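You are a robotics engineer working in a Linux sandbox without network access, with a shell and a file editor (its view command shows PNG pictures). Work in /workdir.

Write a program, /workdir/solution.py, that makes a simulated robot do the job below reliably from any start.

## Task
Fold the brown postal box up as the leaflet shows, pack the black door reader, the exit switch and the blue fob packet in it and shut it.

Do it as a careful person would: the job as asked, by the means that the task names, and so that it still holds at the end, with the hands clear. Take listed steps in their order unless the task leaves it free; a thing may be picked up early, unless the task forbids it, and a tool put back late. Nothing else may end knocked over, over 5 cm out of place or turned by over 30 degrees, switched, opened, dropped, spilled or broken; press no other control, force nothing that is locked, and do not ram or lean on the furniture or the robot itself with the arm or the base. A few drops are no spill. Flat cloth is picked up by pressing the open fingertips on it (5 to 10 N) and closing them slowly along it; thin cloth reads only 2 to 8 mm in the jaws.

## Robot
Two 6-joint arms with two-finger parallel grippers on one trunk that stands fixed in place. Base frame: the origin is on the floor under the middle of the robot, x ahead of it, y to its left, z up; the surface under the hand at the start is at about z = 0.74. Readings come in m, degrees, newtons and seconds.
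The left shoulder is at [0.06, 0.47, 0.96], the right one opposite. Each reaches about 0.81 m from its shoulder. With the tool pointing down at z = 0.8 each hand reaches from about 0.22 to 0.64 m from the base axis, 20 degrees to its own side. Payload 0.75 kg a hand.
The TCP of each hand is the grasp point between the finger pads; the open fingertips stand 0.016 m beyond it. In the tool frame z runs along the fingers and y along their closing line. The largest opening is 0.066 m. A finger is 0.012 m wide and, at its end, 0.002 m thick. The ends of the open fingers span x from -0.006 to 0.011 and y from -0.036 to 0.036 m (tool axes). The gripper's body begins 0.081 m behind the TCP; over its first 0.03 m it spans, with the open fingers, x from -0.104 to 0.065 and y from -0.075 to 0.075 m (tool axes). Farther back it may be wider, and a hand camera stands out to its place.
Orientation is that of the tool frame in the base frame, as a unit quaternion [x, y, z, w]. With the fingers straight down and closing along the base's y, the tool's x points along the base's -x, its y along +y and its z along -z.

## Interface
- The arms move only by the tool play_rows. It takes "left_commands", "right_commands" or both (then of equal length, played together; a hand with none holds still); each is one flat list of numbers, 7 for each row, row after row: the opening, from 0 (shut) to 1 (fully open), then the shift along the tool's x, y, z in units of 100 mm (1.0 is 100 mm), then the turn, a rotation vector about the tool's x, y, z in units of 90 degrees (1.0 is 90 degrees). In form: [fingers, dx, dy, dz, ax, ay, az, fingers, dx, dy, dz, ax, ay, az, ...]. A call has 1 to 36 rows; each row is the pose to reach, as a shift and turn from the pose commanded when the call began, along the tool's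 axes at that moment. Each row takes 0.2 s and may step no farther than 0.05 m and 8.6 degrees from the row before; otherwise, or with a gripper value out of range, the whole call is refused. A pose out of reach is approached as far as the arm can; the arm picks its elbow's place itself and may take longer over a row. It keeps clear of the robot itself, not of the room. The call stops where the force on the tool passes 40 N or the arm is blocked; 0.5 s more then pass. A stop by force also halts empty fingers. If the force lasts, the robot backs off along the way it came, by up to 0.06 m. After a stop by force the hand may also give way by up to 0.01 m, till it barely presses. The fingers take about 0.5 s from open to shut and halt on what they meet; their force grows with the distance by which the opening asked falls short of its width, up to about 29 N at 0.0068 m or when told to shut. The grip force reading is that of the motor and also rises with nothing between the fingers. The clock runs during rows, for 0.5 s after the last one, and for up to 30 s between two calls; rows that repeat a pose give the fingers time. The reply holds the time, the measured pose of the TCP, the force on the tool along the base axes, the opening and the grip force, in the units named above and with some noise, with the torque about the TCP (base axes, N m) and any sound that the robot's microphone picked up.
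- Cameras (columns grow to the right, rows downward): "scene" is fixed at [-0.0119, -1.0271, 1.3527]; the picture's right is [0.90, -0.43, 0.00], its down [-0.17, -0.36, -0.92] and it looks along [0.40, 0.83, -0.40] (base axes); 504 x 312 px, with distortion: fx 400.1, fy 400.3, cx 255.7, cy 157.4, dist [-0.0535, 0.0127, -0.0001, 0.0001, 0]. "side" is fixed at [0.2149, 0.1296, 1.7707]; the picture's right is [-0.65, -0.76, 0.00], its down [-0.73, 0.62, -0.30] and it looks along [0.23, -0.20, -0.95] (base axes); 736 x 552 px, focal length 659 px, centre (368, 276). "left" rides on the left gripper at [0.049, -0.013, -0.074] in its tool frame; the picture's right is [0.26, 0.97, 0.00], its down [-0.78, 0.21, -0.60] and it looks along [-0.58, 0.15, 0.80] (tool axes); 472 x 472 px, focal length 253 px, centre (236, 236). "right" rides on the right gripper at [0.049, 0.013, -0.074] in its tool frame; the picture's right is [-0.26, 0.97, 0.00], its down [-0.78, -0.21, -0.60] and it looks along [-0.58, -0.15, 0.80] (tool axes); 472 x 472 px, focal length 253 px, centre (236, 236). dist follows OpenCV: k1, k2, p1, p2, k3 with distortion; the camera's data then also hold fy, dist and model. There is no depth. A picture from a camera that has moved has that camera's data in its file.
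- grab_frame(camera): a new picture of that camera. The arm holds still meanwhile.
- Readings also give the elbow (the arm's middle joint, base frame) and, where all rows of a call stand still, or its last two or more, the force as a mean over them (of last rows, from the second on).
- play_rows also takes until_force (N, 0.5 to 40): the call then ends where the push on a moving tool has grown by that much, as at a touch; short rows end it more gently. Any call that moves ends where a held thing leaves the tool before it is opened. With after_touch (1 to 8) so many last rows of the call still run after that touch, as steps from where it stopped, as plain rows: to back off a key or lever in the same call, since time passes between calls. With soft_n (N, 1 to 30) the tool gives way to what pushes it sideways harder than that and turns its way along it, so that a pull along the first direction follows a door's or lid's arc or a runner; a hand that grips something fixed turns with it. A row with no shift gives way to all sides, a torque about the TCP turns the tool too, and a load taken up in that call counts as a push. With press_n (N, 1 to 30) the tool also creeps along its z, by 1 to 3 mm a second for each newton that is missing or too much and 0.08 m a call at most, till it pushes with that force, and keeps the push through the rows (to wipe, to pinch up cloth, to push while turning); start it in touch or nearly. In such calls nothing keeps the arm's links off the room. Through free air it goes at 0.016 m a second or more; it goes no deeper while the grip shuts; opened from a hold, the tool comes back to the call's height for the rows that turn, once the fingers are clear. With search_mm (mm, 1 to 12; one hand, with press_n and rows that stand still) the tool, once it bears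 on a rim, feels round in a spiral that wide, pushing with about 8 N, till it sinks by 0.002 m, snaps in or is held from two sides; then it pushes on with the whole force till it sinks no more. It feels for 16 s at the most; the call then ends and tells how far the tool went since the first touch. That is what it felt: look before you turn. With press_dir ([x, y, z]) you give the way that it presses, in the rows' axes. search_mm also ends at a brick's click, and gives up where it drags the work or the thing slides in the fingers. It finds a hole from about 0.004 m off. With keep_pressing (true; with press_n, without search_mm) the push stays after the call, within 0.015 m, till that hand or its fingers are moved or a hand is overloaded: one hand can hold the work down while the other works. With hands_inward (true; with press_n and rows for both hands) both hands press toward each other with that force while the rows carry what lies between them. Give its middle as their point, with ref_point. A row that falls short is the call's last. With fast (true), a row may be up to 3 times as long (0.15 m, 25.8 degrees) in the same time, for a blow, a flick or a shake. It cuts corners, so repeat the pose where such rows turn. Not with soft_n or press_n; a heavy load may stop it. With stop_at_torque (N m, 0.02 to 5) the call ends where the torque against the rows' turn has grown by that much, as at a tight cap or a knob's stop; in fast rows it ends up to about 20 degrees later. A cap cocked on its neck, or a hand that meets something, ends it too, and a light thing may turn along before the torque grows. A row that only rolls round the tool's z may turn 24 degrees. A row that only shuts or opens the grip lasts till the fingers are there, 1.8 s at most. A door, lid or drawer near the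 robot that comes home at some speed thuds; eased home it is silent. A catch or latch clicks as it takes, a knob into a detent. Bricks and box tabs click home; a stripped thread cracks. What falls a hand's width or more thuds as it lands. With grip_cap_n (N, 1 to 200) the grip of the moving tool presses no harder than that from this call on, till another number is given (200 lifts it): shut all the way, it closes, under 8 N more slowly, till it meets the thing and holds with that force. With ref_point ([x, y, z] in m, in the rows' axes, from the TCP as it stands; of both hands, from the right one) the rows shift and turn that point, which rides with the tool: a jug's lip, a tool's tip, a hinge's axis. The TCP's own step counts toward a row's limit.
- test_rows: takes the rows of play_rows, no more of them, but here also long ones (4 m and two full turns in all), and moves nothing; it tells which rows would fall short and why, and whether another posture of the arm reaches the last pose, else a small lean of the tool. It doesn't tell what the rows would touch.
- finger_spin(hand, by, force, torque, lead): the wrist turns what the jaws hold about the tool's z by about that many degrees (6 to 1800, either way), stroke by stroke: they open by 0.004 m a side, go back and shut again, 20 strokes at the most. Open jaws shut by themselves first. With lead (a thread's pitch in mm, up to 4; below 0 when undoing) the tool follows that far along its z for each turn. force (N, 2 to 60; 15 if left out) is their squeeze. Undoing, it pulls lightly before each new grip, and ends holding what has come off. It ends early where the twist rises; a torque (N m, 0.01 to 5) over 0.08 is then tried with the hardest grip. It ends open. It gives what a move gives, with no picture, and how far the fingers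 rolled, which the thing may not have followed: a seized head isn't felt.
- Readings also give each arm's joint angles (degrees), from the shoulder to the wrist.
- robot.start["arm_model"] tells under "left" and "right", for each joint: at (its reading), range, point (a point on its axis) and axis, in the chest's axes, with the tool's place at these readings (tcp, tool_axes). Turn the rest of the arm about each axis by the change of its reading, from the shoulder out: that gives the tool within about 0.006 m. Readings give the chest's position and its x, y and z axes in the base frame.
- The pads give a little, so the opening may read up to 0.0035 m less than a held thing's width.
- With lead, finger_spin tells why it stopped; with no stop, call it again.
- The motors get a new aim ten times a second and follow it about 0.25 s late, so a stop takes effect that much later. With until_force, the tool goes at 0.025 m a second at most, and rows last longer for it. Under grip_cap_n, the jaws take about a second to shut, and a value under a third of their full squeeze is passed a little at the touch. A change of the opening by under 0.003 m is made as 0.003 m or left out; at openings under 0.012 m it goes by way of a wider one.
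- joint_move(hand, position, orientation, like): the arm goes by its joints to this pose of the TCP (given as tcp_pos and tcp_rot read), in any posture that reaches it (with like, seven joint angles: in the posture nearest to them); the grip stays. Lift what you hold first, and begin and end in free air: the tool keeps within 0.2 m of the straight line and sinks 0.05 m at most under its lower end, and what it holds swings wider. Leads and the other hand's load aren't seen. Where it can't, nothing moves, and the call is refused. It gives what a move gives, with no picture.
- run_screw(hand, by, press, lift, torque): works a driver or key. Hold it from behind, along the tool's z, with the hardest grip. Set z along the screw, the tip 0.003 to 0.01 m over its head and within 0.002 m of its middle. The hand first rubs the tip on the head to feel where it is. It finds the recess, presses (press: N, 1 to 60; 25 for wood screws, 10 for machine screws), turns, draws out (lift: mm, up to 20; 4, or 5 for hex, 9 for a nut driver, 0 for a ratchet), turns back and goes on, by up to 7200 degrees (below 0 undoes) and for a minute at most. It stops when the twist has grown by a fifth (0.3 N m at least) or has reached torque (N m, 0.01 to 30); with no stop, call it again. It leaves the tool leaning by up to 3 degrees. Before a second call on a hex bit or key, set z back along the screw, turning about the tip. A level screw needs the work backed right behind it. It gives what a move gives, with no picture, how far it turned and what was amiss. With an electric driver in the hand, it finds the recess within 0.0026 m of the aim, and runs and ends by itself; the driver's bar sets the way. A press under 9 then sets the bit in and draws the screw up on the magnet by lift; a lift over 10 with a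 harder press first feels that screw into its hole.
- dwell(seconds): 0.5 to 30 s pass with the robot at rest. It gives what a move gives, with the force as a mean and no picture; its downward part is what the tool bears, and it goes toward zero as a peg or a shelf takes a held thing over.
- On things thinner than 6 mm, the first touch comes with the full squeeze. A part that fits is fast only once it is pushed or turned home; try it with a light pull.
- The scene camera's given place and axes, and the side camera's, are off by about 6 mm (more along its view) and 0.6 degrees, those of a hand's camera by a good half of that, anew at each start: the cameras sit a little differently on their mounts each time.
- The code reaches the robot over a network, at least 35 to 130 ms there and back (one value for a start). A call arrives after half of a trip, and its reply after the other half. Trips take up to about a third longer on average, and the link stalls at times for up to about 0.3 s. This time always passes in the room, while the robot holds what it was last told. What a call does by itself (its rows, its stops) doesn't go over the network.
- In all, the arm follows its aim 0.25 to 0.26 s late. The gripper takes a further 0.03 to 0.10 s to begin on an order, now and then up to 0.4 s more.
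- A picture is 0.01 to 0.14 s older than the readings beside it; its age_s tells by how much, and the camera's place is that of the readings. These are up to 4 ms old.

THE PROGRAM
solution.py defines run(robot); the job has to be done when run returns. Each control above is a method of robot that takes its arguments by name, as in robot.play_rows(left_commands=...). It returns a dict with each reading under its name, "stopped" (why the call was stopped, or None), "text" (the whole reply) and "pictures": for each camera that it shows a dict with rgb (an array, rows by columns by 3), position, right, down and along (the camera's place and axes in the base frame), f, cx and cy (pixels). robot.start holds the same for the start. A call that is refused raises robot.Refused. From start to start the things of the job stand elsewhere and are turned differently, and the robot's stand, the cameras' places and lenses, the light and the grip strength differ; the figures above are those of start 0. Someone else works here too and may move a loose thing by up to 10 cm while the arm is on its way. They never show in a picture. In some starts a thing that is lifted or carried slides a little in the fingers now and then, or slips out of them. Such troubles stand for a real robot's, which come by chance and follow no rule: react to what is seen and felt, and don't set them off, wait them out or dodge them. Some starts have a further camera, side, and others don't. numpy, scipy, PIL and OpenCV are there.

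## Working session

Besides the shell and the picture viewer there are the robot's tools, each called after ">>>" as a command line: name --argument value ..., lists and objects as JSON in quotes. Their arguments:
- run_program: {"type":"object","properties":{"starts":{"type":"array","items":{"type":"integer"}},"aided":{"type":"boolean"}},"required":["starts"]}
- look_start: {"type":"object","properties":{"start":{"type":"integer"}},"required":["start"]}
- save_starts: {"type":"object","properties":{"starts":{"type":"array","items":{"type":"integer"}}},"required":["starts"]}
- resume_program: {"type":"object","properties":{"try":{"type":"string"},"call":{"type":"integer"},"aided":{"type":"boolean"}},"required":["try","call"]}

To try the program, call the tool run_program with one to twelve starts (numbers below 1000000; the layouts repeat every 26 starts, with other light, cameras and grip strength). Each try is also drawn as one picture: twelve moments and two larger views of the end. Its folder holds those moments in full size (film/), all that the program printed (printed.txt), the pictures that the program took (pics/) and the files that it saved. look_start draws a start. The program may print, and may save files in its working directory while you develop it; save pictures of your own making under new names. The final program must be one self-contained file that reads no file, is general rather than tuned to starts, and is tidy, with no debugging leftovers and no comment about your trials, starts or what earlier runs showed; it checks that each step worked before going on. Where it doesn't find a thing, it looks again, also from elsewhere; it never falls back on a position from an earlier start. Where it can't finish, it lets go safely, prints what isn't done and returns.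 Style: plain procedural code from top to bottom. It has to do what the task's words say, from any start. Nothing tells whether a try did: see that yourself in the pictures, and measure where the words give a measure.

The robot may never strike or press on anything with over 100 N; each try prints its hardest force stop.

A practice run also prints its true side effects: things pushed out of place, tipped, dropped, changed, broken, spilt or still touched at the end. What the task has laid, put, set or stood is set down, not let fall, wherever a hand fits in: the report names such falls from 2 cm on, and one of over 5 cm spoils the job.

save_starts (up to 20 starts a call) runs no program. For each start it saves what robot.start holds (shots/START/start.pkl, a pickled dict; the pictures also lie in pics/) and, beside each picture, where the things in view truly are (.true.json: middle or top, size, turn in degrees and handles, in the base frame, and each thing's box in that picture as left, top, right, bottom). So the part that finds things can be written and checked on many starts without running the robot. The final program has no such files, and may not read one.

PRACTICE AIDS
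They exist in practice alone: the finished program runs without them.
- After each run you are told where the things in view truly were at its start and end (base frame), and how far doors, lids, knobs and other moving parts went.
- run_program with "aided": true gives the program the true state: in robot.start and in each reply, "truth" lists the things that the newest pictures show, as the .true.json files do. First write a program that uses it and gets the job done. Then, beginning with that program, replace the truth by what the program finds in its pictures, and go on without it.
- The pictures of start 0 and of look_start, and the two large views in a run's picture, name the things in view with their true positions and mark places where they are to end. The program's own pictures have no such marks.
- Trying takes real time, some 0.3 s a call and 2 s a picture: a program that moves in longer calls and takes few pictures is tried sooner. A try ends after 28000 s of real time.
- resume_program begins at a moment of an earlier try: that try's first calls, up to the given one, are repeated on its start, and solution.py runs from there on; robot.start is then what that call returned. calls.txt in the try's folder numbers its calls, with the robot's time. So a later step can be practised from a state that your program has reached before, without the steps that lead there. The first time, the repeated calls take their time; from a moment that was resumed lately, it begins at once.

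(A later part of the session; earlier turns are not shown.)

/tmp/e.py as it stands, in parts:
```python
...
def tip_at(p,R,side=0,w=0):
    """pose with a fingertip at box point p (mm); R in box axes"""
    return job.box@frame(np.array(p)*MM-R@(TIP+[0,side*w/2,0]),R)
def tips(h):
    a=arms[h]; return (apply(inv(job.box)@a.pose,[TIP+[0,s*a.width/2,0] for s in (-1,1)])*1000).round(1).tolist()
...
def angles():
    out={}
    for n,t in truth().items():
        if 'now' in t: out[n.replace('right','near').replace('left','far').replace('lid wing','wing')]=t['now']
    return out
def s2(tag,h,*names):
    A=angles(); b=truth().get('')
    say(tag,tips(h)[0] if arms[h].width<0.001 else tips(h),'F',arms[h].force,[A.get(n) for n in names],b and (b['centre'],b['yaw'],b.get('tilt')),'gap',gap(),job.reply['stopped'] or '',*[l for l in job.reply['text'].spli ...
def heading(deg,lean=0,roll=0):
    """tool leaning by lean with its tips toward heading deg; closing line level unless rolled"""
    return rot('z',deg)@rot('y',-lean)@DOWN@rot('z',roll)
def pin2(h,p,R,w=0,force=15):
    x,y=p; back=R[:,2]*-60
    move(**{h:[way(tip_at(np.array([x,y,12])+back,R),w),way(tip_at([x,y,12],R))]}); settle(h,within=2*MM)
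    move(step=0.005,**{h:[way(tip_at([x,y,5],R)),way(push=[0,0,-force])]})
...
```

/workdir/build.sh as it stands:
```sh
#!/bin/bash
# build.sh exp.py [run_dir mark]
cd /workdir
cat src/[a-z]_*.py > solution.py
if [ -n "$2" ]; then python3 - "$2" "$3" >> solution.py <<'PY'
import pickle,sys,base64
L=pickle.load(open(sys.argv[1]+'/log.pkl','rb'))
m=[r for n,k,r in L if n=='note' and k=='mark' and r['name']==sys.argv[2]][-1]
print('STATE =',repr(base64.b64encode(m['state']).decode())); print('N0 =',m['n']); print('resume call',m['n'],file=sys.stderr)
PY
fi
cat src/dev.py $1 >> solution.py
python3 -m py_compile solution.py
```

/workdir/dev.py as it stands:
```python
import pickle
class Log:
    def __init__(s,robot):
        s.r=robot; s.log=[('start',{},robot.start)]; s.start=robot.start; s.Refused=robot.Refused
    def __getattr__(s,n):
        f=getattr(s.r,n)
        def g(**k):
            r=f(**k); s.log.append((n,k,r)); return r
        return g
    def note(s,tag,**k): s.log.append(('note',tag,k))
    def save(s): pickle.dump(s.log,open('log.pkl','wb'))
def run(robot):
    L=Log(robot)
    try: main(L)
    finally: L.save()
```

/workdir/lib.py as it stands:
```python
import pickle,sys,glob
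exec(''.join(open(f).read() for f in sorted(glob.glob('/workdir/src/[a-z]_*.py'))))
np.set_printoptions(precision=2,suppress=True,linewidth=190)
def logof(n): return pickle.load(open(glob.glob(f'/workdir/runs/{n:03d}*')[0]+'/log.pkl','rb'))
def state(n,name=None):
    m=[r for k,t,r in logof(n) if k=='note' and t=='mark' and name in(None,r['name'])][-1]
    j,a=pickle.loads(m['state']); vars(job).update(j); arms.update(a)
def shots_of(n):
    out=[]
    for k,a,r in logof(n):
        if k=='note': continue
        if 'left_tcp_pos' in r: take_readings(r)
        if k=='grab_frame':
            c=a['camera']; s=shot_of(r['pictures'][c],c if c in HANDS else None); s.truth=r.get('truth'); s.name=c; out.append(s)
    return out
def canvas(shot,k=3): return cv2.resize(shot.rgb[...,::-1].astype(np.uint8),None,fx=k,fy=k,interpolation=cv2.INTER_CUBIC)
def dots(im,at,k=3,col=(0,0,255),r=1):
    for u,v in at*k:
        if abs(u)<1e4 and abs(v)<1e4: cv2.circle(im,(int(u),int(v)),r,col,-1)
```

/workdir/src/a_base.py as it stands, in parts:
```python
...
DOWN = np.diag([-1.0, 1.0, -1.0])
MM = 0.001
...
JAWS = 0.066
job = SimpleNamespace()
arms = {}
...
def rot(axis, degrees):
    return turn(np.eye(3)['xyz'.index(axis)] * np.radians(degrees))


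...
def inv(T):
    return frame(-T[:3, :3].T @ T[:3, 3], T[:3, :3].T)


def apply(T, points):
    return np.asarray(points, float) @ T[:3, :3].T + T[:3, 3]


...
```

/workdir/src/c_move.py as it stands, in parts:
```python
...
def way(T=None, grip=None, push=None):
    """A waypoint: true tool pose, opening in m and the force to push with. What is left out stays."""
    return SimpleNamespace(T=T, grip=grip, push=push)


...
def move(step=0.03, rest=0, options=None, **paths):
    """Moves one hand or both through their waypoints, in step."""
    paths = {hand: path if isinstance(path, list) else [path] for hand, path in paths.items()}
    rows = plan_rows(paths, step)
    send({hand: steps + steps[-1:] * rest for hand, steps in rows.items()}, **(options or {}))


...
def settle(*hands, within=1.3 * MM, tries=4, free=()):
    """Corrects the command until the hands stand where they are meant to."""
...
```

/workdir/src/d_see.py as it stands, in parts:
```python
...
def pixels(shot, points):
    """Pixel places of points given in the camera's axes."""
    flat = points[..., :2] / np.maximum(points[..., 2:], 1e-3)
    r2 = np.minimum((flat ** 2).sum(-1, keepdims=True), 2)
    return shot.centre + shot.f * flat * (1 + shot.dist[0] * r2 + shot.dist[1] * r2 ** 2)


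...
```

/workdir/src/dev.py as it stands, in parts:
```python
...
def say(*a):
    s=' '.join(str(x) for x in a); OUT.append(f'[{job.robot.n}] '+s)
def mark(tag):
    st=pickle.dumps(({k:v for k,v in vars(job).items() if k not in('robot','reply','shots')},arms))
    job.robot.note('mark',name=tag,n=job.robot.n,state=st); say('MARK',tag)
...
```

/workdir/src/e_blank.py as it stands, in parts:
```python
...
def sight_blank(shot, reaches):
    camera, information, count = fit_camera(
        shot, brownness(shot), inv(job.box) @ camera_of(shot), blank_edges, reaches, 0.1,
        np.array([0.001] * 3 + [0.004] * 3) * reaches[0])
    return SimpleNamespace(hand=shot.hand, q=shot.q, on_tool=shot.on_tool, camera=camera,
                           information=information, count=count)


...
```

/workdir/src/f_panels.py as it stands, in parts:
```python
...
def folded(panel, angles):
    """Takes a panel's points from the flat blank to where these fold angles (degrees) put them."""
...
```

View /workdir/pics/t.png

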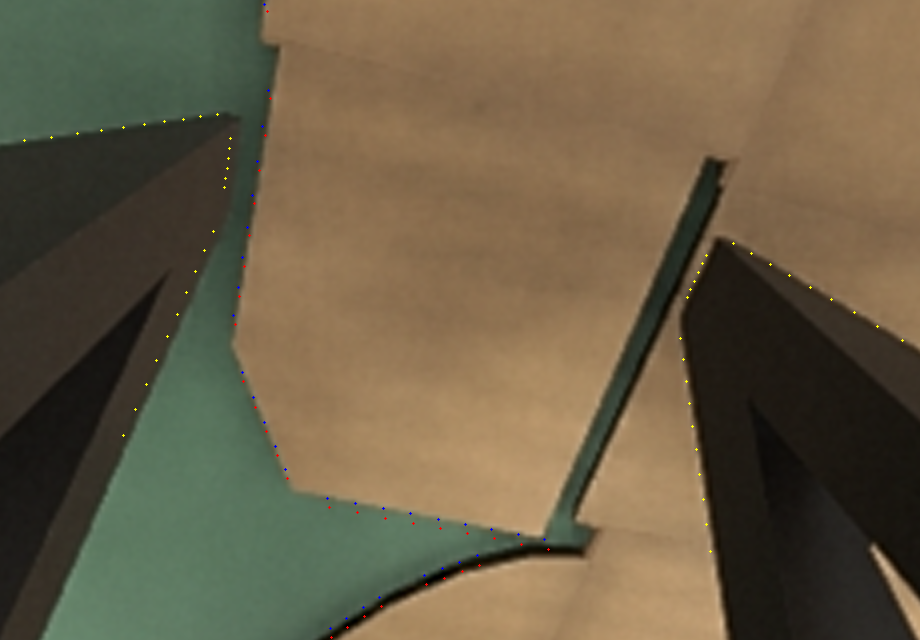

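```bash
cd /workdir; cat >> lib.py <<'E'
def rect(s,cam,x0,x1,y0,y1,z,k,grid=10):
    xs=x0+(np.arange(int((x1-x0)*k))+.5)/k; ys=y1-(np.arange(int((y1-y0)*k))+.5)/k
    Xg,Yg=np.meshgrid(xs,ys); uv=(pixels(s,apply(inv(cam),np.stack([Xg,Yg,0*Xg+z],-1)*MM))-.5).astype(np.float32)
    im=cv2.remap(s.rgb[...,::-1].astype(np.uint8),uv[...,0],uv[...,1],cv2.INTER_CUBIC)
    for x in range(int(np.ceil(x0/grid))*grid,int(x1),grid):
        for y in range(int(np.ceil(y0/grid))*grid,int(y1),grid): cv2.circle(im,(int((x-x0)*k),int((y1-y)*k)),2,(0,0,255),-1)
        cv2.putText(im,str(x),(int((x-x0)*k)-14,14),0,.4,(255,255,255))
    for y in range(int(np.ceil(y0/grid))*grid,int(y1),grid): cv2.putText(im,str(y),(0,int((y1-y)*k)+4),0,.4,(255,255,255))
    return im
E
python3 - <<'E'
exec(open('lib.py').read())
state(7); s=shots_of(14)[0]
g=sight_blank(s,(8,4,3))
cv2.imwrite('pics/t.png',rect(s,g.camera,-145,-75,-150,-70,3,12,5))
E
```

```text
(no output)
```

View /workdir/pics/t.png

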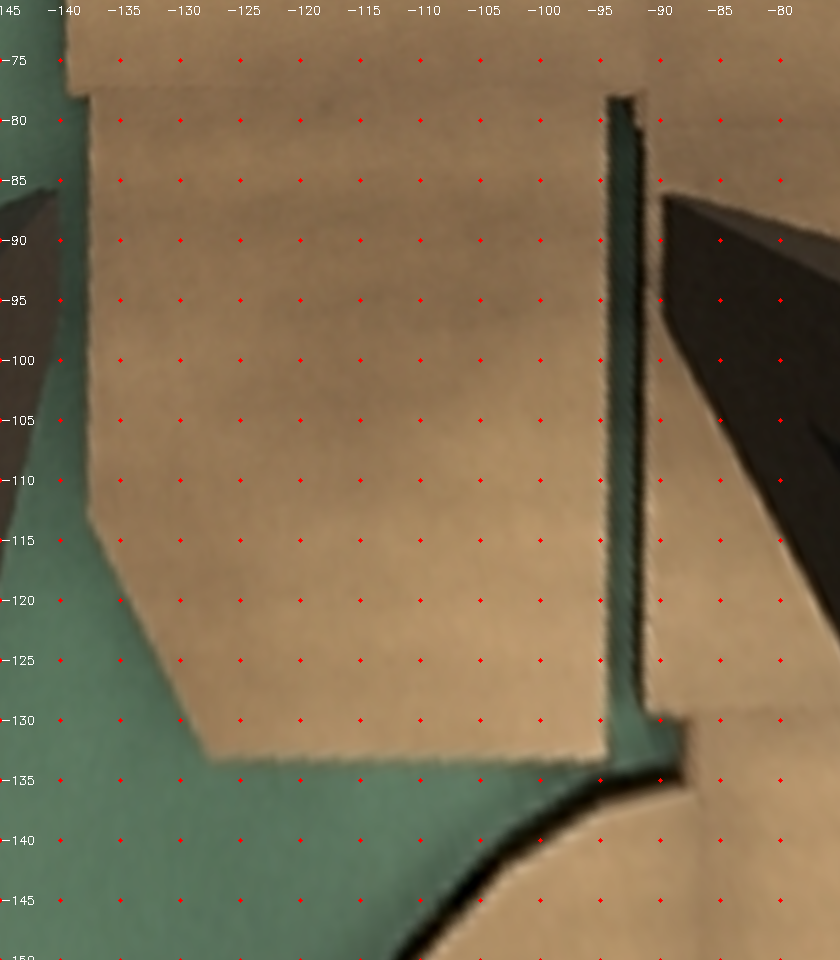

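```bash
cd /workdir
cat > e8.py <<'E'
def main(robot):
    h='left'; N=('near side',)
    pin2('right',(30,-35),heading(58,42),0,22); s2('pin','right')
    Y0=0
    for name,R,side,w,off in (('V1',rot('y',-8)@heading(-90),-1,0.03,0),('V3',heading(-90),0,0,2.5),('V4',rot('y',-12)@heading(-90,20),-1,JAWS,0),
            ('V4b',rot('y',-12)@heading(-90,-10),-1,JAWS,0),('V5',heading(0,15),0,0,5),('V6',rot('y',-30)@heading(-90),-1,JAWS,0)):
        def P(th,r,z):
            F=folded('near side',{'near side':th})
            return tip_at(apply(F,np.array([-91.5-r-off,Y0,z])*MM)/MM,R,side,w)
        move(left=[way(P(0,51,30),w),way(P(0,51,5))]); settle(h)
        move(left=[way(P(0,51,0)),way(push=[0,0,-2])],step=0.004); s2(name+' down',h,*N)
        z=tips(h)[0][2]
        move(left=[way(P(0,48,0)),way(push=[11,0,-2])],step=0.004); s2('in',h,*N)
        move(left=way(P(0,48,z),push=[11,0,0]))
        out=[]
        for th in (3,6,10,14):
            move(left=way(P(th,48,z)),step=0.003); out.append((tips(h)[0],angles()['near side'],arms[h].force.tolist()))
            if out[-1][0][0]>-130: break
        say(*out)
        if out[-1][0][0]<-130: move(left=way(P(0,48,z)),step=0.003)
        move(left=way(P(3,56,z+2),push=[0,0,0]),step=0.006)
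        move(left=way(P(0,56,30)))
E
cat cal.py clear.py e8.py > /tmp/e.py; ./build.sh /tmp/e.py runs/007_start22 cal
```

```text
resume call 26
```

>>> resume_program --try "runs/007_start22" --call 26 --aided true

```text
start 22: the program ran to its end; ended at 128 s after 64 calls; force stops 0; side effects: kitbox is still touched; picture: runs/015_start22/film.png
truly, at the start (base frame, m): brown postal box middle [0.45, 0.15, 0.741], turned -180.0 degrees; black door reader middle [0.512, -0.274, 0.757], turned -86.0 degrees; brown postal box inside top [0.45, 0.148, 0.743], turned -180.0 degrees; exit switch middle [0.427, -0.279, 0.757], turned -86.0 degrees; blue fob packet middle [0.344, -0.284, 0.756], turned -86.0 degrees; brown postal box lid flap middle [0.45, -0.153, 0.741], turned to 0.0 degrees (shut 90.0, open 0.0); order board middle [0.422, -0.279, 0.744], turned -86.0 degrees; brown postal box right back ear middle [0.335, 0.044, 0.741], turned to 0.0 degrees (shut 90.0, open 0.0); brown postal box right side middle [0.334, 0.15, 0.741], turned to 0.0 degrees (shut 90.0, open 0.0); brown postal box back wall middle [0.45, 0.044, 0.741], turned to -0.0 degrees (shut 90.0, open 0.0); brown postal box lid middle [0.45, -0.057, 0.741], turned to 0.0 degrees (shut 90.0, open 0.0); brown postal box right lid wing middle [0.345, -0.06, 0.741], turned to 0.0 degrees (shut 90.0, open 0.0); brown postal box right front ear middle [0.334, 0.257, 0.741], turned to -0.0 degrees (shut 90.0, open 0.0); brown postal box left lid wing middle [0.555, -0.06, 0.741], turned to 0.0 degrees (shut 90.0, open 0.0); brown postal box front wall middle [0.45, 0.255, 0.741], turned to -0.0 degrees (shut 90.0, open 0.0); brown postal box left back ear middle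 [0.565, 0.044, 0.741], turned to 0.0 degrees (shut 90.0, open 0.0)
truly, at the end (base frame, m): brown postal box middle [0.463, 0.149, 0.741], turned 176.0 degrees; black door reader middle [0.512, -0.274, 0.757], turned -86.0 degrees; brown postal box inside top [0.462, 0.147, 0.743], turned 176.0 degrees; exit switch middle [0.427, -0.279, 0.757], turned -86.0 degrees; blue fob packet middle [0.344, -0.284, 0.756], turned -86.0 degrees; brown postal box right side middle [0.347, 0.156, 0.742], turned to 1.1 degrees (shut 90.0, open 0.0); brown postal box back wall middle [0.456, 0.043, 0.742], turned to 0.0 degrees (shut 90.0, open 0.0); brown postal box left side middle [0.578, 0.141, 0.742], turned to 0.0 degrees (shut 90.0, open 0.0); brown postal box right back ear middle [0.341, 0.051, 0.742], turned to 0.1 degrees (shut 90.0, open 0.0); brown postal box left back ear middle [0.571, 0.036, 0.742], turned to 0.0 degrees (shut 90.0, open 0.0); brown postal box right front ear middle [0.354, 0.263, 0.742], turned to 0.0 degrees (shut 90.0, open 0.0); brown postal box front wall middle [0.469, 0.254, 0.742], turned to 0.0 degrees (shut 90.0, open 0.0); brown postal box lid middle [0.449, -0.057, 0.742], turned to -0.0 degrees (shut 90.0, open 0.0); brown postal box wall top middle [0.471, 0.281, 0.742], turned to -0.0 degrees (shut 90.0, open 0.0); brown postal box left front ear middle [0.585, 0.248, 0.742], turned to 0.0 degrees (shut 90.0, open 0.0); brown postal box left lid wing middle [0.555, -0.067, 0.742], turned to 0.0 degrees (shut 90.0, open 0.0)
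truly, parts that move: brown postal box lid flap turns from 90 (shut) to 0 (open) degrees: 0 at the start, 0 to 0 on the way, 0 at the end; brown postal box right back ear turns from 90 (shut) to 0 (open) degrees: 0 at the start, 0 to 0.1 on the way, 0.1 at the end; brown postal box right side turns from 90 (shut) to 0 (open) degrees: 0 at the start, 0 to 5.3 on the way, 1.1 at the end; brown postal box back wall turns from 90 (shut) to 0 (open) degrees: -0 at the start, -0 to -0 on the way, 0 at the end; brown postal box lid turns from 90 (shut) to 0 (open) degrees: 0 at the start, 0 to 0 on the way, -0 at the end; brown postal box right lid wing turns from 90 (shut) to 0 (open) degrees: 0 at the start, 0 to 0 on the way, 0 at the end; brown postal box right front ear turns from 90 (shut) to 0 (open) degrees: -0 at the start, -0 to -0 on the way, 0 at the end; brown postal box left lid wing turns from 90 (shut) to 0 (open) degrees: 0 at the start, 0 to 0 on the way, 0 at the end
```

```bash
cd /workdir; cat $(ls -d runs/* | tail -1)/out.txt
```

```text
[32] pin [29.1, -33.9, 7.0] F [-1.1 -2.4 18.2] [] ([0.45, 0.151, 0.741], -180.0, 0) gap 205 
[38] V1 down [[-139.9, -1.0, 0.2], [-110.7, -1.0, 4.4]] F [-1.1  1.1  2.2] [-0.0] ([0.45, 0.151, 0.741], -180.0, 0) gap 31 
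[39] in [[-131.4, 3.4, -0.4], [-101.1, 4.0, 3.8]] F [-9.2  0.6  1.7] [0.0] ([0.458, 0.149, 0.741], 178.0, 0) gap 33 
[41] ([-129.6, 3.4, 2.1], 3.2, [-7.5, -1.4, -3.1])
[47] V3 down [-146.4, 0.1, -0.9] F [0.3 0.9 3.8] [0.9] ([0.46, 0.149, 0.741], 177.0, 0) gap 38 
[48] in [-131.0, 5.1, 0.7] F [-9.1  1.6 -0.2] [1.1] ([0.46, 0.149, 0.741], 177.0, 0) gap 34 
[52] ([-130.9, 4.8, 3.0], 3.8, [-7.3, 0.3, -2.6]) ([-130.3, 4.8, 4.2], 5.3, [-6.0, 0.5, -3.2]) ([-115.3, 10.5, 13.4], 0.2, [-0.5, -0.3, -2.0])
[59] V4 down [[-142.5, -1.1, 1.9], [-78.2, -1.2, 16.1]] F [-1.4  4.  11.1] [0.2] ([0.46, 0.149, 0.741], 177.0, 0) gap 46 
[60] in [[-127.9, 3.3, 2.2], [-63.6, 4.8, 16.8]] F [-7.6  0.7  3.6] [-0.0] ([0.461, 0.149, 0.741], 177.0, 0) gap 48 
[62] ([-109.9, 9.4, 11.0], -0.0, [-0.1, 0.5, -1.2])
[69] V4b down [[-142.0, -0.4, 0.6], [-77.8, -0.9, 14.7]] F [ 0.5 -0.8  3.6] [0.0] ([0.461, 0.149, 0.741], 177.0, 0) gap 9 
[70] in [[-128.0, 5.3, 0.9], [-63.6, 6.1, 15.1]] F [-7.5 -0.2  4.3] [-0.0] ([0.461, 0.149, 0.741], 177.0, 0) gap 8 
[72] ([-128.0, 5.3, 2.9], 2.6, [-7.0, 0.2, -3.1])
[77] V5 down [-147.9, 0.2, 0.8] F [-1.7  0.9  7.7] [0.8] ([0.462, 0.149, 0.741], 177.0, 0) gap 49 
[78] in [-125.8, 9.3, 2.8] F [-2.8  0.6  1.4] [-0.0] ([0.461, 0.149, 0.741], 177.0, 0) gap 49 
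[80] ([-120.6, 8.0, 9.8], -0.0, [0.4, -1.2, -1.6])
[85] V6 down [[-142.2, 0.8, 0.3], [-85.4, 1.0, 33.1]] F [-1.7  1.3 10. ] [0.0] ([0.461, 0.149, 0.741], 177.0, 0) gap 45 
[86] in [[-127.4, 6.4, 0.3], [-70.4, 8.1, 33.5]] F [-10.1   1.8   6. ] [0.0] ([0.462, 0.149, 0.741], 177.0, 0) gap 41 
[88] ([-126.4, 6.4, 2.8], 2.7, [-6.6, -0.6, -2.6])
```

```bash
cd /workdir
cat > e9.py <<'E'
def main(robot):
    h='left'; N=('front wall','wall top','inner wall')
    pin2('right',(0,-20),heading(60,45),0,22); s2('pin','right')
    def P(y,z,tilt=10): return tip_at([0,y,z],rot('x',-tilt)@DOWN,1,JAWS)
    move(left=[way(P(190,40),JAWS),way(P(190,4))]); settle(h)
    move(left=[way(P(188,0)),way(push=[0,0,-2])],step=0.004); s2('down',h,*N)
    move(left=[way(P(183,0)),way(push=[0,-6,-2])],step=0.004); s2('in',h,*N)
    def A(th,r,tilt,off=1.5):
        t=np.radians(th); return P(81.5+r*np.cos(t)+off*np.sin(t),1.5+r*np.sin(t)-off*np.cos(t),tilt)
    for t in (3,7,12,18,25,32,40):
        move(left=way(A(t,101,10),push=[0,-6*np.cos(np.radians(t)),-6*np.sin(np.radians(t))]),step=0.004); s2(f'up {t}',h,*N)
    move(left=[way(A(25,101,10),push=[0,-2,0]),way(A(15,108,10),push=[0,0,0])],step=0.004); s2('back',h,*N)
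    move(left=[way(P(195,20,20)),way(P(195,5,40)),way(P(170,5,45)),way(A(15,80,45))],step=0.005); s2('under',h,*N)
    mark('front')
    cur=20
    for th in (60,90,115):
        move(left=[way(A(t,80-(t-cur)/(th-cur)*45 if th==60 else 35,min(45,140-t))) for t in np.linspace(cur,th,8)],step=0.005,rest=3); s2(f'at {th}',h,*N)
        move(left=[way(A(th-8,35,min(45,140-th)))],step=0.005,rest=3); s2(f' -8',h,*N)
        move(left=[way(A(th-25,35,min(45,150-th)))],step=0.005,rest=3); s2(f' -25',h,*N)
        move(left=[way(A(th-45,45,45,10))],step=0.005,rest=3); s2(f' off',h,*N)
        job.reply=robot.dwell(seconds=10); s2('dwell',h,*N)
        cur=th-30
E
cat cal.py clear.py e9.py > /tmp/e.py; ./build.sh /tmp/e.py runs/007_start22 cal
```

```text
resume call 26
```

>>> resume_program --try "runs/007_start22" --call 26 --aided true

```text
start 22: the program ran to its end; ended at 140 s after 36 calls; force stops 0; side effects: kitbox is still touched; picture: runs/016_start22/film.png
truly, at the start (base frame, m): brown postal box middle [0.45, 0.15, 0.741], turned -180.0 degrees; black door reader middle [0.512, -0.274, 0.757], turned -86.0 degrees; brown postal box inside top [0.45, 0.148, 0.743], turned -180.0 degrees; exit switch middle [0.427, -0.279, 0.757], turned -86.0 degrees; blue fob packet middle [0.344, -0.284, 0.756], turned -86.0 degrees; brown postal box lid flap middle [0.45, -0.153, 0.741], turned to 0.0 degrees (shut 90.0, open 0.0); order board middle [0.422, -0.279, 0.744], turned -86.0 degrees; brown postal box right back ear middle [0.335, 0.044, 0.741], turned to 0.0 degrees (shut 90.0, open 0.0); brown postal box right side middle [0.334, 0.15, 0.741], turned to 0.0 degrees (shut 90.0, open 0.0); brown postal box back wall middle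 [0.45, 0.044, 0.741], turned to -0.0 degrees (shut 90.0, open 0.0); brown postal box lid middle [0.45, -0.057, 0.741], turned to 0.0 degrees (shut 90.0, open 0.0); brown postal box right lid wing middle [0.345, -0.06, 0.741], turned to 0.0 degrees (shut 90.0, open 0.0); brown postal box right front ear middle [0.334, 0.257, 0.741], turned to -0.0 degrees (shut 90.0, open 0.0); brown postal box left lid wing middle [0.555, -0.06, 0.741], turned to 0.0 degrees (shut 90.0, open 0.0); brown postal box front wall middle [0.45, 0.255, 0.741], turned to -0.0 degrees (shut 90.0, open 0.0); brown postal box left back ear middle [0.565, 0.044, 0.741], turned to 0.0 degrees (shut 90.0, open 0.0)
truly, at the end (base frame, m): brown postal box middle [0.45, 0.151, 0.741], turned 180.0 degrees; black door reader middle [0.512, -0.274, 0.757], turned -86.0 degrees; brown postal box inside top [0.45, 0.149, 0.743], turned 180.0 degrees; exit switch middle [0.427, -0.279, 0.757], turned -86.0 degrees; blue fob packet middle [0.344, -0.284, 0.756], turned -86.0 degrees; brown postal box front wall middle [0.45, 0.257, 0.741], turned to -0.0 degrees (shut 90.0, open 0.0); brown postal box back wall middle [0.45, 0.045, 0.742], turned to 0.0 degrees (shut 90.0, open 0.0); brown postal box wall top middle [0.45, 0.284, 0.742], turned to 0.1 degrees (shut 90.0, open 0.0); brown postal box inner wall middle [0.45, 0.311, 0.742], turned to -0.1 degrees (shut 90.0, open 0.0); brown postal box right side middle [0.335, 0.151, 0.742], turned to 0.0 degrees (shut 90.0, open 0.0); brown postal box left side middle [0.566, 0.151, 0.742], turned to 0.0 degrees (shut 90.0, open 0.0); brown postal box right front ear middle [0.335, 0.259, 0.742], turned to 0.0 degrees (shut 90.0, open 0.0); brown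 postal box right back ear middle [0.335, 0.046, 0.742], turned to 0.0 degrees (shut 90.0, open 0.0); brown postal box left front ear middle [0.566, 0.258, 0.742], turned to 0.0 degrees (shut 90.0, open 0.0); brown postal box left back ear middle [0.566, 0.046, 0.742], turned to 0.0 degrees (shut 90.0, open 0.0); brown postal box lid middle [0.45, -0.055, 0.742], turned to -0.0 degrees (shut 90.0, open 0.0)
truly, parts that move: brown postal box lid flap turns from 90 (shut) to 0 (open) degrees: 0 at the start, 0 to 0 on the way, 0 at the end; brown postal box right back ear turns from 90 (shut) to 0 (open) degrees: 0 at the start, 0 to 0 on the way, 0 at the end; brown postal box right side turns from 90 (shut) to 0 (open) degrees: 0 at the start, 0 to 0 on the way, 0 at the end; brown postal box back wall turns from 90 (shut) to 0 (open) degrees: -0 at the start, -0 to -0 on the way, 0 at the end; brown postal box lid turns from 90 (shut) to 0 (open) degrees: 0 at the start, 0 to 0 on the way, -0 at the end; brown postal box right lid wing turns from 90 (shut) to 0 (open) degrees: 0 at the start, 0 to 0 on the way, 0 at the end; brown postal box right front ear turns from 90 (shut) to 0 (open) degrees: -0 at the start, -0 to -0 on the way, 0 at the end; brown postal box left lid wing turns from 90 (shut) to 0 (open) degrees: 0 at the start, 0 to 0 on the way, 0 at the end
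```

```bash
cd /workdir; cat $(ls -d runs/* | tail -1)/out.txt
```

```text
[32] pin [-0.3, -17.2, 7.6] F [ 1.2  1.1 24.7] [] ([0.45, 0.151, 0.741], -180.0, 0) gap 183 
[37] down [[-3.4, 120.8, 11.0], [-2.9, 185.8, -0.2]] F [-5.   3.1  5.2] [0.0, -0.0, -0.0] ([0.45, 0.151, 0.741], -180.0, 0) gap 112 
[38] in [[-2.5, 119.0, 10.9], [-2.6, 184.1, -0.0]] F [-2.6  9.2  5. ] [0.0, -0.0, -0.0] ([0.45, 0.151, 0.741], -180.0, 0) gap 110 
[39] up 3 [[-2.8, 118.7, 14.3], [-2.8, 183.8, 3.4]] F [-0.6  8.1 -2.7] [2.0, 0.2, -0.0] ([0.45, 0.151, 0.741], -180.0, 0) gap 108 
[40] up 7 [[-2.7, 118.2, 21.9], [-2.6, 183.3, 10.9]] F [-0.1  7.7 -1.2] [3.8, 2.7, 2.2] ([0.45, 0.151, 0.741], 180.0, 0) gap 106 
[41] up 12 [[-2.9, 116.6, 29.5], [-2.6, 181.7, 18.5]] F [ 0.1  9.4 -1.2] [6.0, 5.2, 4.6] ([0.45, 0.151, 0.741], 180.0, 0) gap 102 
[42] up 18 [[-3.0, 113.8, 39.4], [-2.6, 178.9, 28.6]] F [ 0.5  6.6 -1.4] [9.4, 7.9, 7.0] ([0.45, 0.151, 0.741], 180.0, 0) gap 97 
[43] up 25 [[-11.0, 92.2, 52.2], [-8.5, 157.1, 40.7]] F [-0.3 -0.1 -1.4] [0.4, -0.4, -0.2] ([0.45, 0.151, 0.741], 180.0, 0) gap 74 
[44] up 32 [[-10.7, 88.9, 61.9], [-8.7, 153.8, 50.3]] F [ 0.2  0.1 -0.8] [0.4, -0.4, -0.2] ([0.45, 0.151, 0.741], 180.0, 0) gap 70 
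[45] up 40 [[-11.0, 83.4, 71.5], [-9.2, 148.3, 60.1]] F [ 0.5  0.6 -1. ] [0.4, -0.4, -0.2] ([0.45, 0.151, 0.741], 180.0, 0) gap 64 
[46] back [[-1.1, 119.4, 40.6], [-1.1, 184.3, 28.9]] F [ 0.9 -0.3  1.2] [0.4, -0.4, -0.2] ([0.45, 0.151, 0.741], 180.0, 0) gap 103 
[47] under [[-4.1, 109.7, 66.9], [-3.9, 156.1, 19.9]] F [ 1.2 -0.3 -2.2] [0.4, -0.4, -0.2] ([0.45, 0.151, 0.741], 180.0, 0) gap 129 
[47] MARK front
[48] at 60 [[-3.9, 51.4, 77.1], [-3.9, 98.1, 30.4]] F [-3.6  1.1  0.7] [0.4, -0.4, -0.2] ([0.45, 0.151, 0.741], 180.0, 0) gap 77 
[49]  -8 [[-4.2, 55.4, 75.1], [-4.3, 102.1, 28.4]] F [ 1.2 -0.4  0.7] [0.4, -0.4, -0.2] ([0.45, 0.151, 0.741], 180.0, 0) gap 81 
[50]  -25 [[-4.5, 61.9, 66.5], [-5.3, 108.5, 19.8]] F [0.4 0.  1.6] [0.4, -0.4, -0.2] ([0.45, 0.151, 0.741], 180.0, 0) gap 84 
[51]  off [[-4.4, 76.2, 51.1], [-4.9, 122.8, 4.4]] F [-0.5 -0.2  2. ] [0.1, 0.0, -0.2] ([0.45, 0.151, 0.741], 180.0, 0) gap 92 
[52] dwell [[-4.4, 76.2, 51.1], [-4.9, 122.8, 4.4]] F [-0.5 -0.2  2. ] [-0.0, 0.1, -0.1] ([0.45, 0.151, 0.741], 180.0, 0) gap 92 
[53] at 90 [[-5.0, 34.4, 82.2], [-4.9, 81.1, 35.6]] F [ 0.4  0.9 -1.8] [-0.0, 0.1, -0.1] ([0.45, 0.151, 0.741], 180.0, 0) gap 59 
[54]  -8 [[-4.0, 38.8, 82.4], [-4.5, 85.2, 35.5]] F [ 2.7 -1.  -0.8] [-0.0, 0.1, -0.1] ([0.45, 0.151, 0.741], 180.0, 0) gap 64 
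[55]  -25 [[-4.2, 49.4, 78.4], [-4.4, 96.0, 31.7]] F [-0.2  0.1  1. ] [-0.0, 0.1, -0.1] ([0.45, 0.151, 0.741], 180.0, 0) gap 75 
[56]  off [[-3.7, 70.7, 72.3], [-3.8, 117.3, 25.6]] F [ 1.  -0.1  0.8] [-0.0, 0.1, -0.1] ([0.45, 0.151, 0.741], 180.0, 0) gap 94 
[57] dwell [[-3.7, 70.7, 72.3], [-3.8, 117.3, 25.6]] F [ 1.  -0.1  0.8] [-0.0, 0.1, -0.1] ([0.45, 0.151, 0.741], 180.0, 0) gap 94 
[58] at 115 [[-3.1, 7.7, 61.4], [-2.5, 67.6, 33.7]] F [-2.5  1.7  1. ] [-0.0, 0.1, -0.1] ([0.45, 0.151, 0.741], 180.0, 0) gap 13 
[59]  -8 [[-1.7, 14.2, 61.9], [-1.6, 74.2, 34.4]] F [ 2.8 -1.4 -2. ] [-0.0, 0.1, -0.1] ([0.45, 0.151, 0.741], 180.0, 0) gap 19 
[60]  -25 [[-2.9, 28.4, 74.0], [-2.9, 82.5, 36.2]] F [ 2.2 -1.1 -1.5] [-0.0, 0.1, -0.1] ([0.45, 0.151, 0.741], 180.0, 0) gap 46 
[61]  off [[-3.5, 57.4, 87.0], [-3.9, 104.0, 40.2]] F [0.8 0.5 0. ] [-0.0, 0.1, -0.1] ([0.45, 0.151, 0.741], 180.0, 0) gap 79 
[62] dwell [[-3.5, 57.4, 87.0], [-3.9, 104.0, 40.2]] F [0.8 0.5 0. ] [-0.0, 0.1, -0.1] ([0.45, 0.151, 0.741], 180.0, 0) gap 79 
```

```bash
cd /workdir
cat > e11.py <<'E'
def main(robot):
    h='right'; N=('back wall','lid','lid flap')
    pin2('left',(0,-105),heading(-60,35),0,20); s2('pin','left')
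    R0=rot('x',10)@heading(0)
    def P(th,y,z,follow=0.8,R=R0,fl=0.15):
        F=folded('lid flap',{'lid':th,'lid flap':min(th,18)*fl*1.5})
        return tip_at(apply(F,np.array([0,y,z])*MM)/MM,rot('x',-th*follow)@R,-1,0.04)
    move(right=[way(P(0,-327,50),0.04),way(P(0,-327,5))]); settle(h)
    move(right=[way(P(0,-326,0)),way(push=[0,0,-2])],step=0.004); s2('down',h,*N)
    move(right=[way(P(0,-322,0)),way(push=[0,5,-2])],step=0.004); s2('in',h,*N)
    for t in (2,6,12,18,24,30,36):
        move(right=way(P(t,-322,0),push=[0,5*np.cos(np.radians(t)),-5*np.sin(np.radians(t))]),step=0.005); s2(f'up {t}',h,*N)
    move(right=[way(P(20,-322,0),push=[0,2,0]),way(P(16,-330,0),push=[0,0,0])],step=0.005); s2('back',h,*N)
    move(right=[way(P(10,-345,0))],step=0.005); s2('off',h,*N)
    job.reply=robot.dwell(seconds=10); s2('dwell',h,*N)
    mark('lid')
E
cat cal.py clear.py e11.py > /tmp/e.py; ./build.sh /tmp/e.py runs/007_start22 cal
```

```text
resume call 26
```

>>> resume_program --try "runs/007_start22" --call 26 --aided true

```text
start 22: the program ran to its end; ended at 84 s after 19 calls; force stops 0; side effects: kitbox back is still touched; picture: runs/017_start22/film.png
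truly, at the start (base frame, m): brown postal box middle [0.45, 0.15, 0.741], turned -180.0 degrees; black door reader middle [0.512, -0.274, 0.757], turned -86.0 degrees; brown postal box inside top [0.45, 0.148, 0.743], turned -180.0 degrees; exit switch middle [0.427, -0.279, 0.757], turned -86.0 degrees; blue fob packet middle [0.344, -0.284, 0.756], turned -86.0 degrees; brown postal box lid flap middle [0.45, -0.153, 0.741], turned to 0.0 degrees (shut 90.0, open 0.0); order board middle [0.422, -0.279, 0.744], turned -86.0 degrees; brown postal box right back ear middle [0.335, 0.044, 0.741], turned to 0.0 degrees (shut 90.0, open 0.0); brown postal box right side middle [0.334, 0.15, 0.741], turned to 0.0 degrees (shut 90.0, open 0.0); brown postal box back wall middle [0.45, 0.044, 0.741], turned to -0.0 degrees (shut 90.0, open 0.0); brown postal box lid middle [0.45, -0.057, 0.741], turned to 0.0 degrees (shut 90.0, open 0.0); brown postal box right lid wing middle [0.345, -0.06, 0.741], turned to 0.0 degrees (shut 90.0, open 0.0); brown postal box right front ear middle [0.334, 0.257, 0.741], turned to -0.0 degrees (shut 90.0, open 0.0); brown postal box left lid wing middle [0.555, -0.06, 0.741], turned to 0.0 degrees (shut 90.0, open 0.0); brown postal box front wall middle [0.45, 0.255, 0.741], turned to -0.0 degrees (shut 90.0, open 0.0); brown postal box left back ear middle [0.565, 0.044, 0.741], turned to 0.0 degrees (shut 90.0, open 0.0)
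truly, at the end (base frame, m): brown postal box middle [0.451, 0.148, 0.741], turned 180.0 degrees; black door reader middle [0.512, -0.274, 0.757], turned -86.0 degrees; brown postal box inside top [0.451, 0.146, 0.743], turned 180.0 degrees; exit switch middle [0.427, -0.279, 0.757], turned -86.0 degrees; blue fob packet middle [0.344, -0.284, 0.756], turned -86.0 degrees; brown postal box back wall middle [0.451, 0.042, 0.741], turned to -0.0 degrees (shut 90.0, open 0.0); brown postal box lid flap middle [0.451, -0.154, 0.743], turned to 0.7 degrees (shut 90.0, open 0.0); brown postal box lid middle [0.451, -0.058, 0.742], turned to 0.3 degrees (shut 90.0, open 0.0); brown postal box right back ear middle [0.336, 0.043, 0.742], turned to 0.0 degrees (shut 90.0, open 0.0); brown postal box left back ear middle [0.566, 0.043, 0.742], turned to 0.0 degrees (shut 90.0, open 0.0); order board middle [0.422, -0.279, 0.744], turned -86.0 degrees; brown postal box right lid wing middle [0.345, -0.061, 0.742], turned to 0.0 degrees (shut 90.0, open 0.0); brown postal box right side middle [0.335, 0.148, 0.742], turned to 0.0 degrees (shut 90.0, open 0.0); brown postal box left lid wing middle [0.556, -0.061, 0.742], turned to 0.0 degrees (shut 90.0, open 0.0); brown postal box left side middle [0.567, 0.148, 0.742], turned to 0.0 degrees (shut 90.0, open 0.0); brown postal box front wall middle [0.451, 0.254, 0.742], turned to -0.0 degrees (shut 90.0, open 0.0)
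truly, parts that move: brown postal box lid flap turns from 90 (shut) to 0 (open) degrees: 0 at the start, 0 to 2.5 on the way, 0.7 at the end; brown postal box right back ear turns from 90 (shut) to 0 (open) degrees: 0 at the start, 0 to 0 on the way, 0 at the end; brown postal box right side turns from 90 (shut) to 0 (open) degrees: 0 at the start, 0 to 0 on the way, 0 at the end; brown postal box back wall turns from 90 (shut) to 0 (open) degrees: -0 at the start, -0 to -0 on the way, -0 at the end; brown postal box lid turns from 90 (shut) to 0 (open) degrees: 0 at the start, 0 to 11.8 on the way, 0.3 at the end; brown postal box right lid wing turns from 90 (shut) to 0 (open) degrees: 0 at the start, 0 to 0 on the way, 0 at the end; brown postal box right front ear turns from 90 (shut) to 0 (open) degrees: -0 at the start, -0 to -0 on the way, -0 at the end; brown postal box left lid wing turns from 90 (shut) to 0 (open) degrees: 0 at the start, 0 to 0 on the way, 0 at the end
```

```bash
cd /workdir; cat $(ls -d runs/* | tail -1)/out.txt
```

```text
[28] pin [1.6, -106.5, 5.8] F [-5.3  8.6 30.7] [] ([0.45, 0.149, 0.741], -180.0, 0) gap 312 
[34] down [[1.3, -324.4, 0.8], [1.2, -285.4, 7.8]] F [-1.7 -2.3 -0.2] [-0.0, 0.1, -0.0] ([0.451, 0.149, 0.741], 180.0, 0) gap 121 
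[35] in [[0.3, -323.6, -0.3], [0.1, -283.5, 6.5]] F [-1.8 -8.2  1.7] [-0.0, 0.0, -0.0] ([0.451, 0.148, 0.741], 180.0, 0) gap 119 
[36] up 2 [[0.5, -323.4, 5.1], [0.3, -283.2, 10.9]] F [ 0.  -6.9 -2. ] [-0.0, 1.7, -0.0] ([0.451, 0.148, 0.741], 180.0, 0) gap 115 
[37] up 6 [[0.6, -322.8, 18.3], [0.3, -282.2, 21.7]] F [ 0.3 -6.2 -1.4] [-0.0, 5.5, 0.4] ([0.451, 0.148, 0.741], 180.0, 0) gap 106 
[38] up 12 [[0.8, -319.4, 40.9], [0.6, -278.7, 41.0]] F [-1.2 -7.8  0.7] [-0.0, 11.8, 2.5] ([0.451, 0.148, 0.741], 180.0, 0) gap 92 
[39] up 18 [[-9.9, -295.0, 63.4], [-11.3, -255.5, 61.0]] F [-3.3 -2.3  0.7] [-0.0, 0.3, 0.7] ([0.451, 0.148, 0.741], 180.0, 0) gap 63 
[40] up 24 [[-10.1, -289.0, 80.0], [-11.3, -249.9, 74.2]] F [-3.5 -2.9 -0.8] [-0.0, 0.3, 0.7] ([0.451, 0.148, 0.741], 180.0, 0) gap 50 
[41] up 30 [[-8.7, -280.3, 96.6], [-9.8, -241.8, 87.5]] F [-3.3 -3.4 -0.9] [-0.0, 0.3, 0.7] ([0.451, 0.148, 0.741], 180.0, 0) gap 37 
[42] up 36 [[-8.7, -270.6, 112.7], [-9.8, -233.0, 100.4]] F [-3.6 -4.5 -0.3] [-0.0, 0.3, 0.7] ([0.451, 0.148, 0.741], 180.0, 0) gap 25 
[43] back [[1.6, -319.8, 57.6], [1.8, -280.3, 55.5]] F [ 3.   3.9 -1.5] [-0.0, 0.3, 0.7] ([0.451, 0.148, 0.741], 180.0, 0) gap 87 
[44] off [[1.3, -340.1, 40.7], [1.5, -300.6, 42.2]] F [ 3.2  2.9 -1. ] [-0.0, 0.3, 0.7] ([0.451, 0.148, 0.741], 180.0, 0) gap 116 
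[45] dwell [[1.3, -340.1, 40.7], [1.5, -300.6, 42.2]] F [ 3.2  2.9 -1. ] [-0.0, 0.3, 0.7] ([0.451, 0.148, 0.741], 180.0, 0) gap 116 
[45] MARK lid
```

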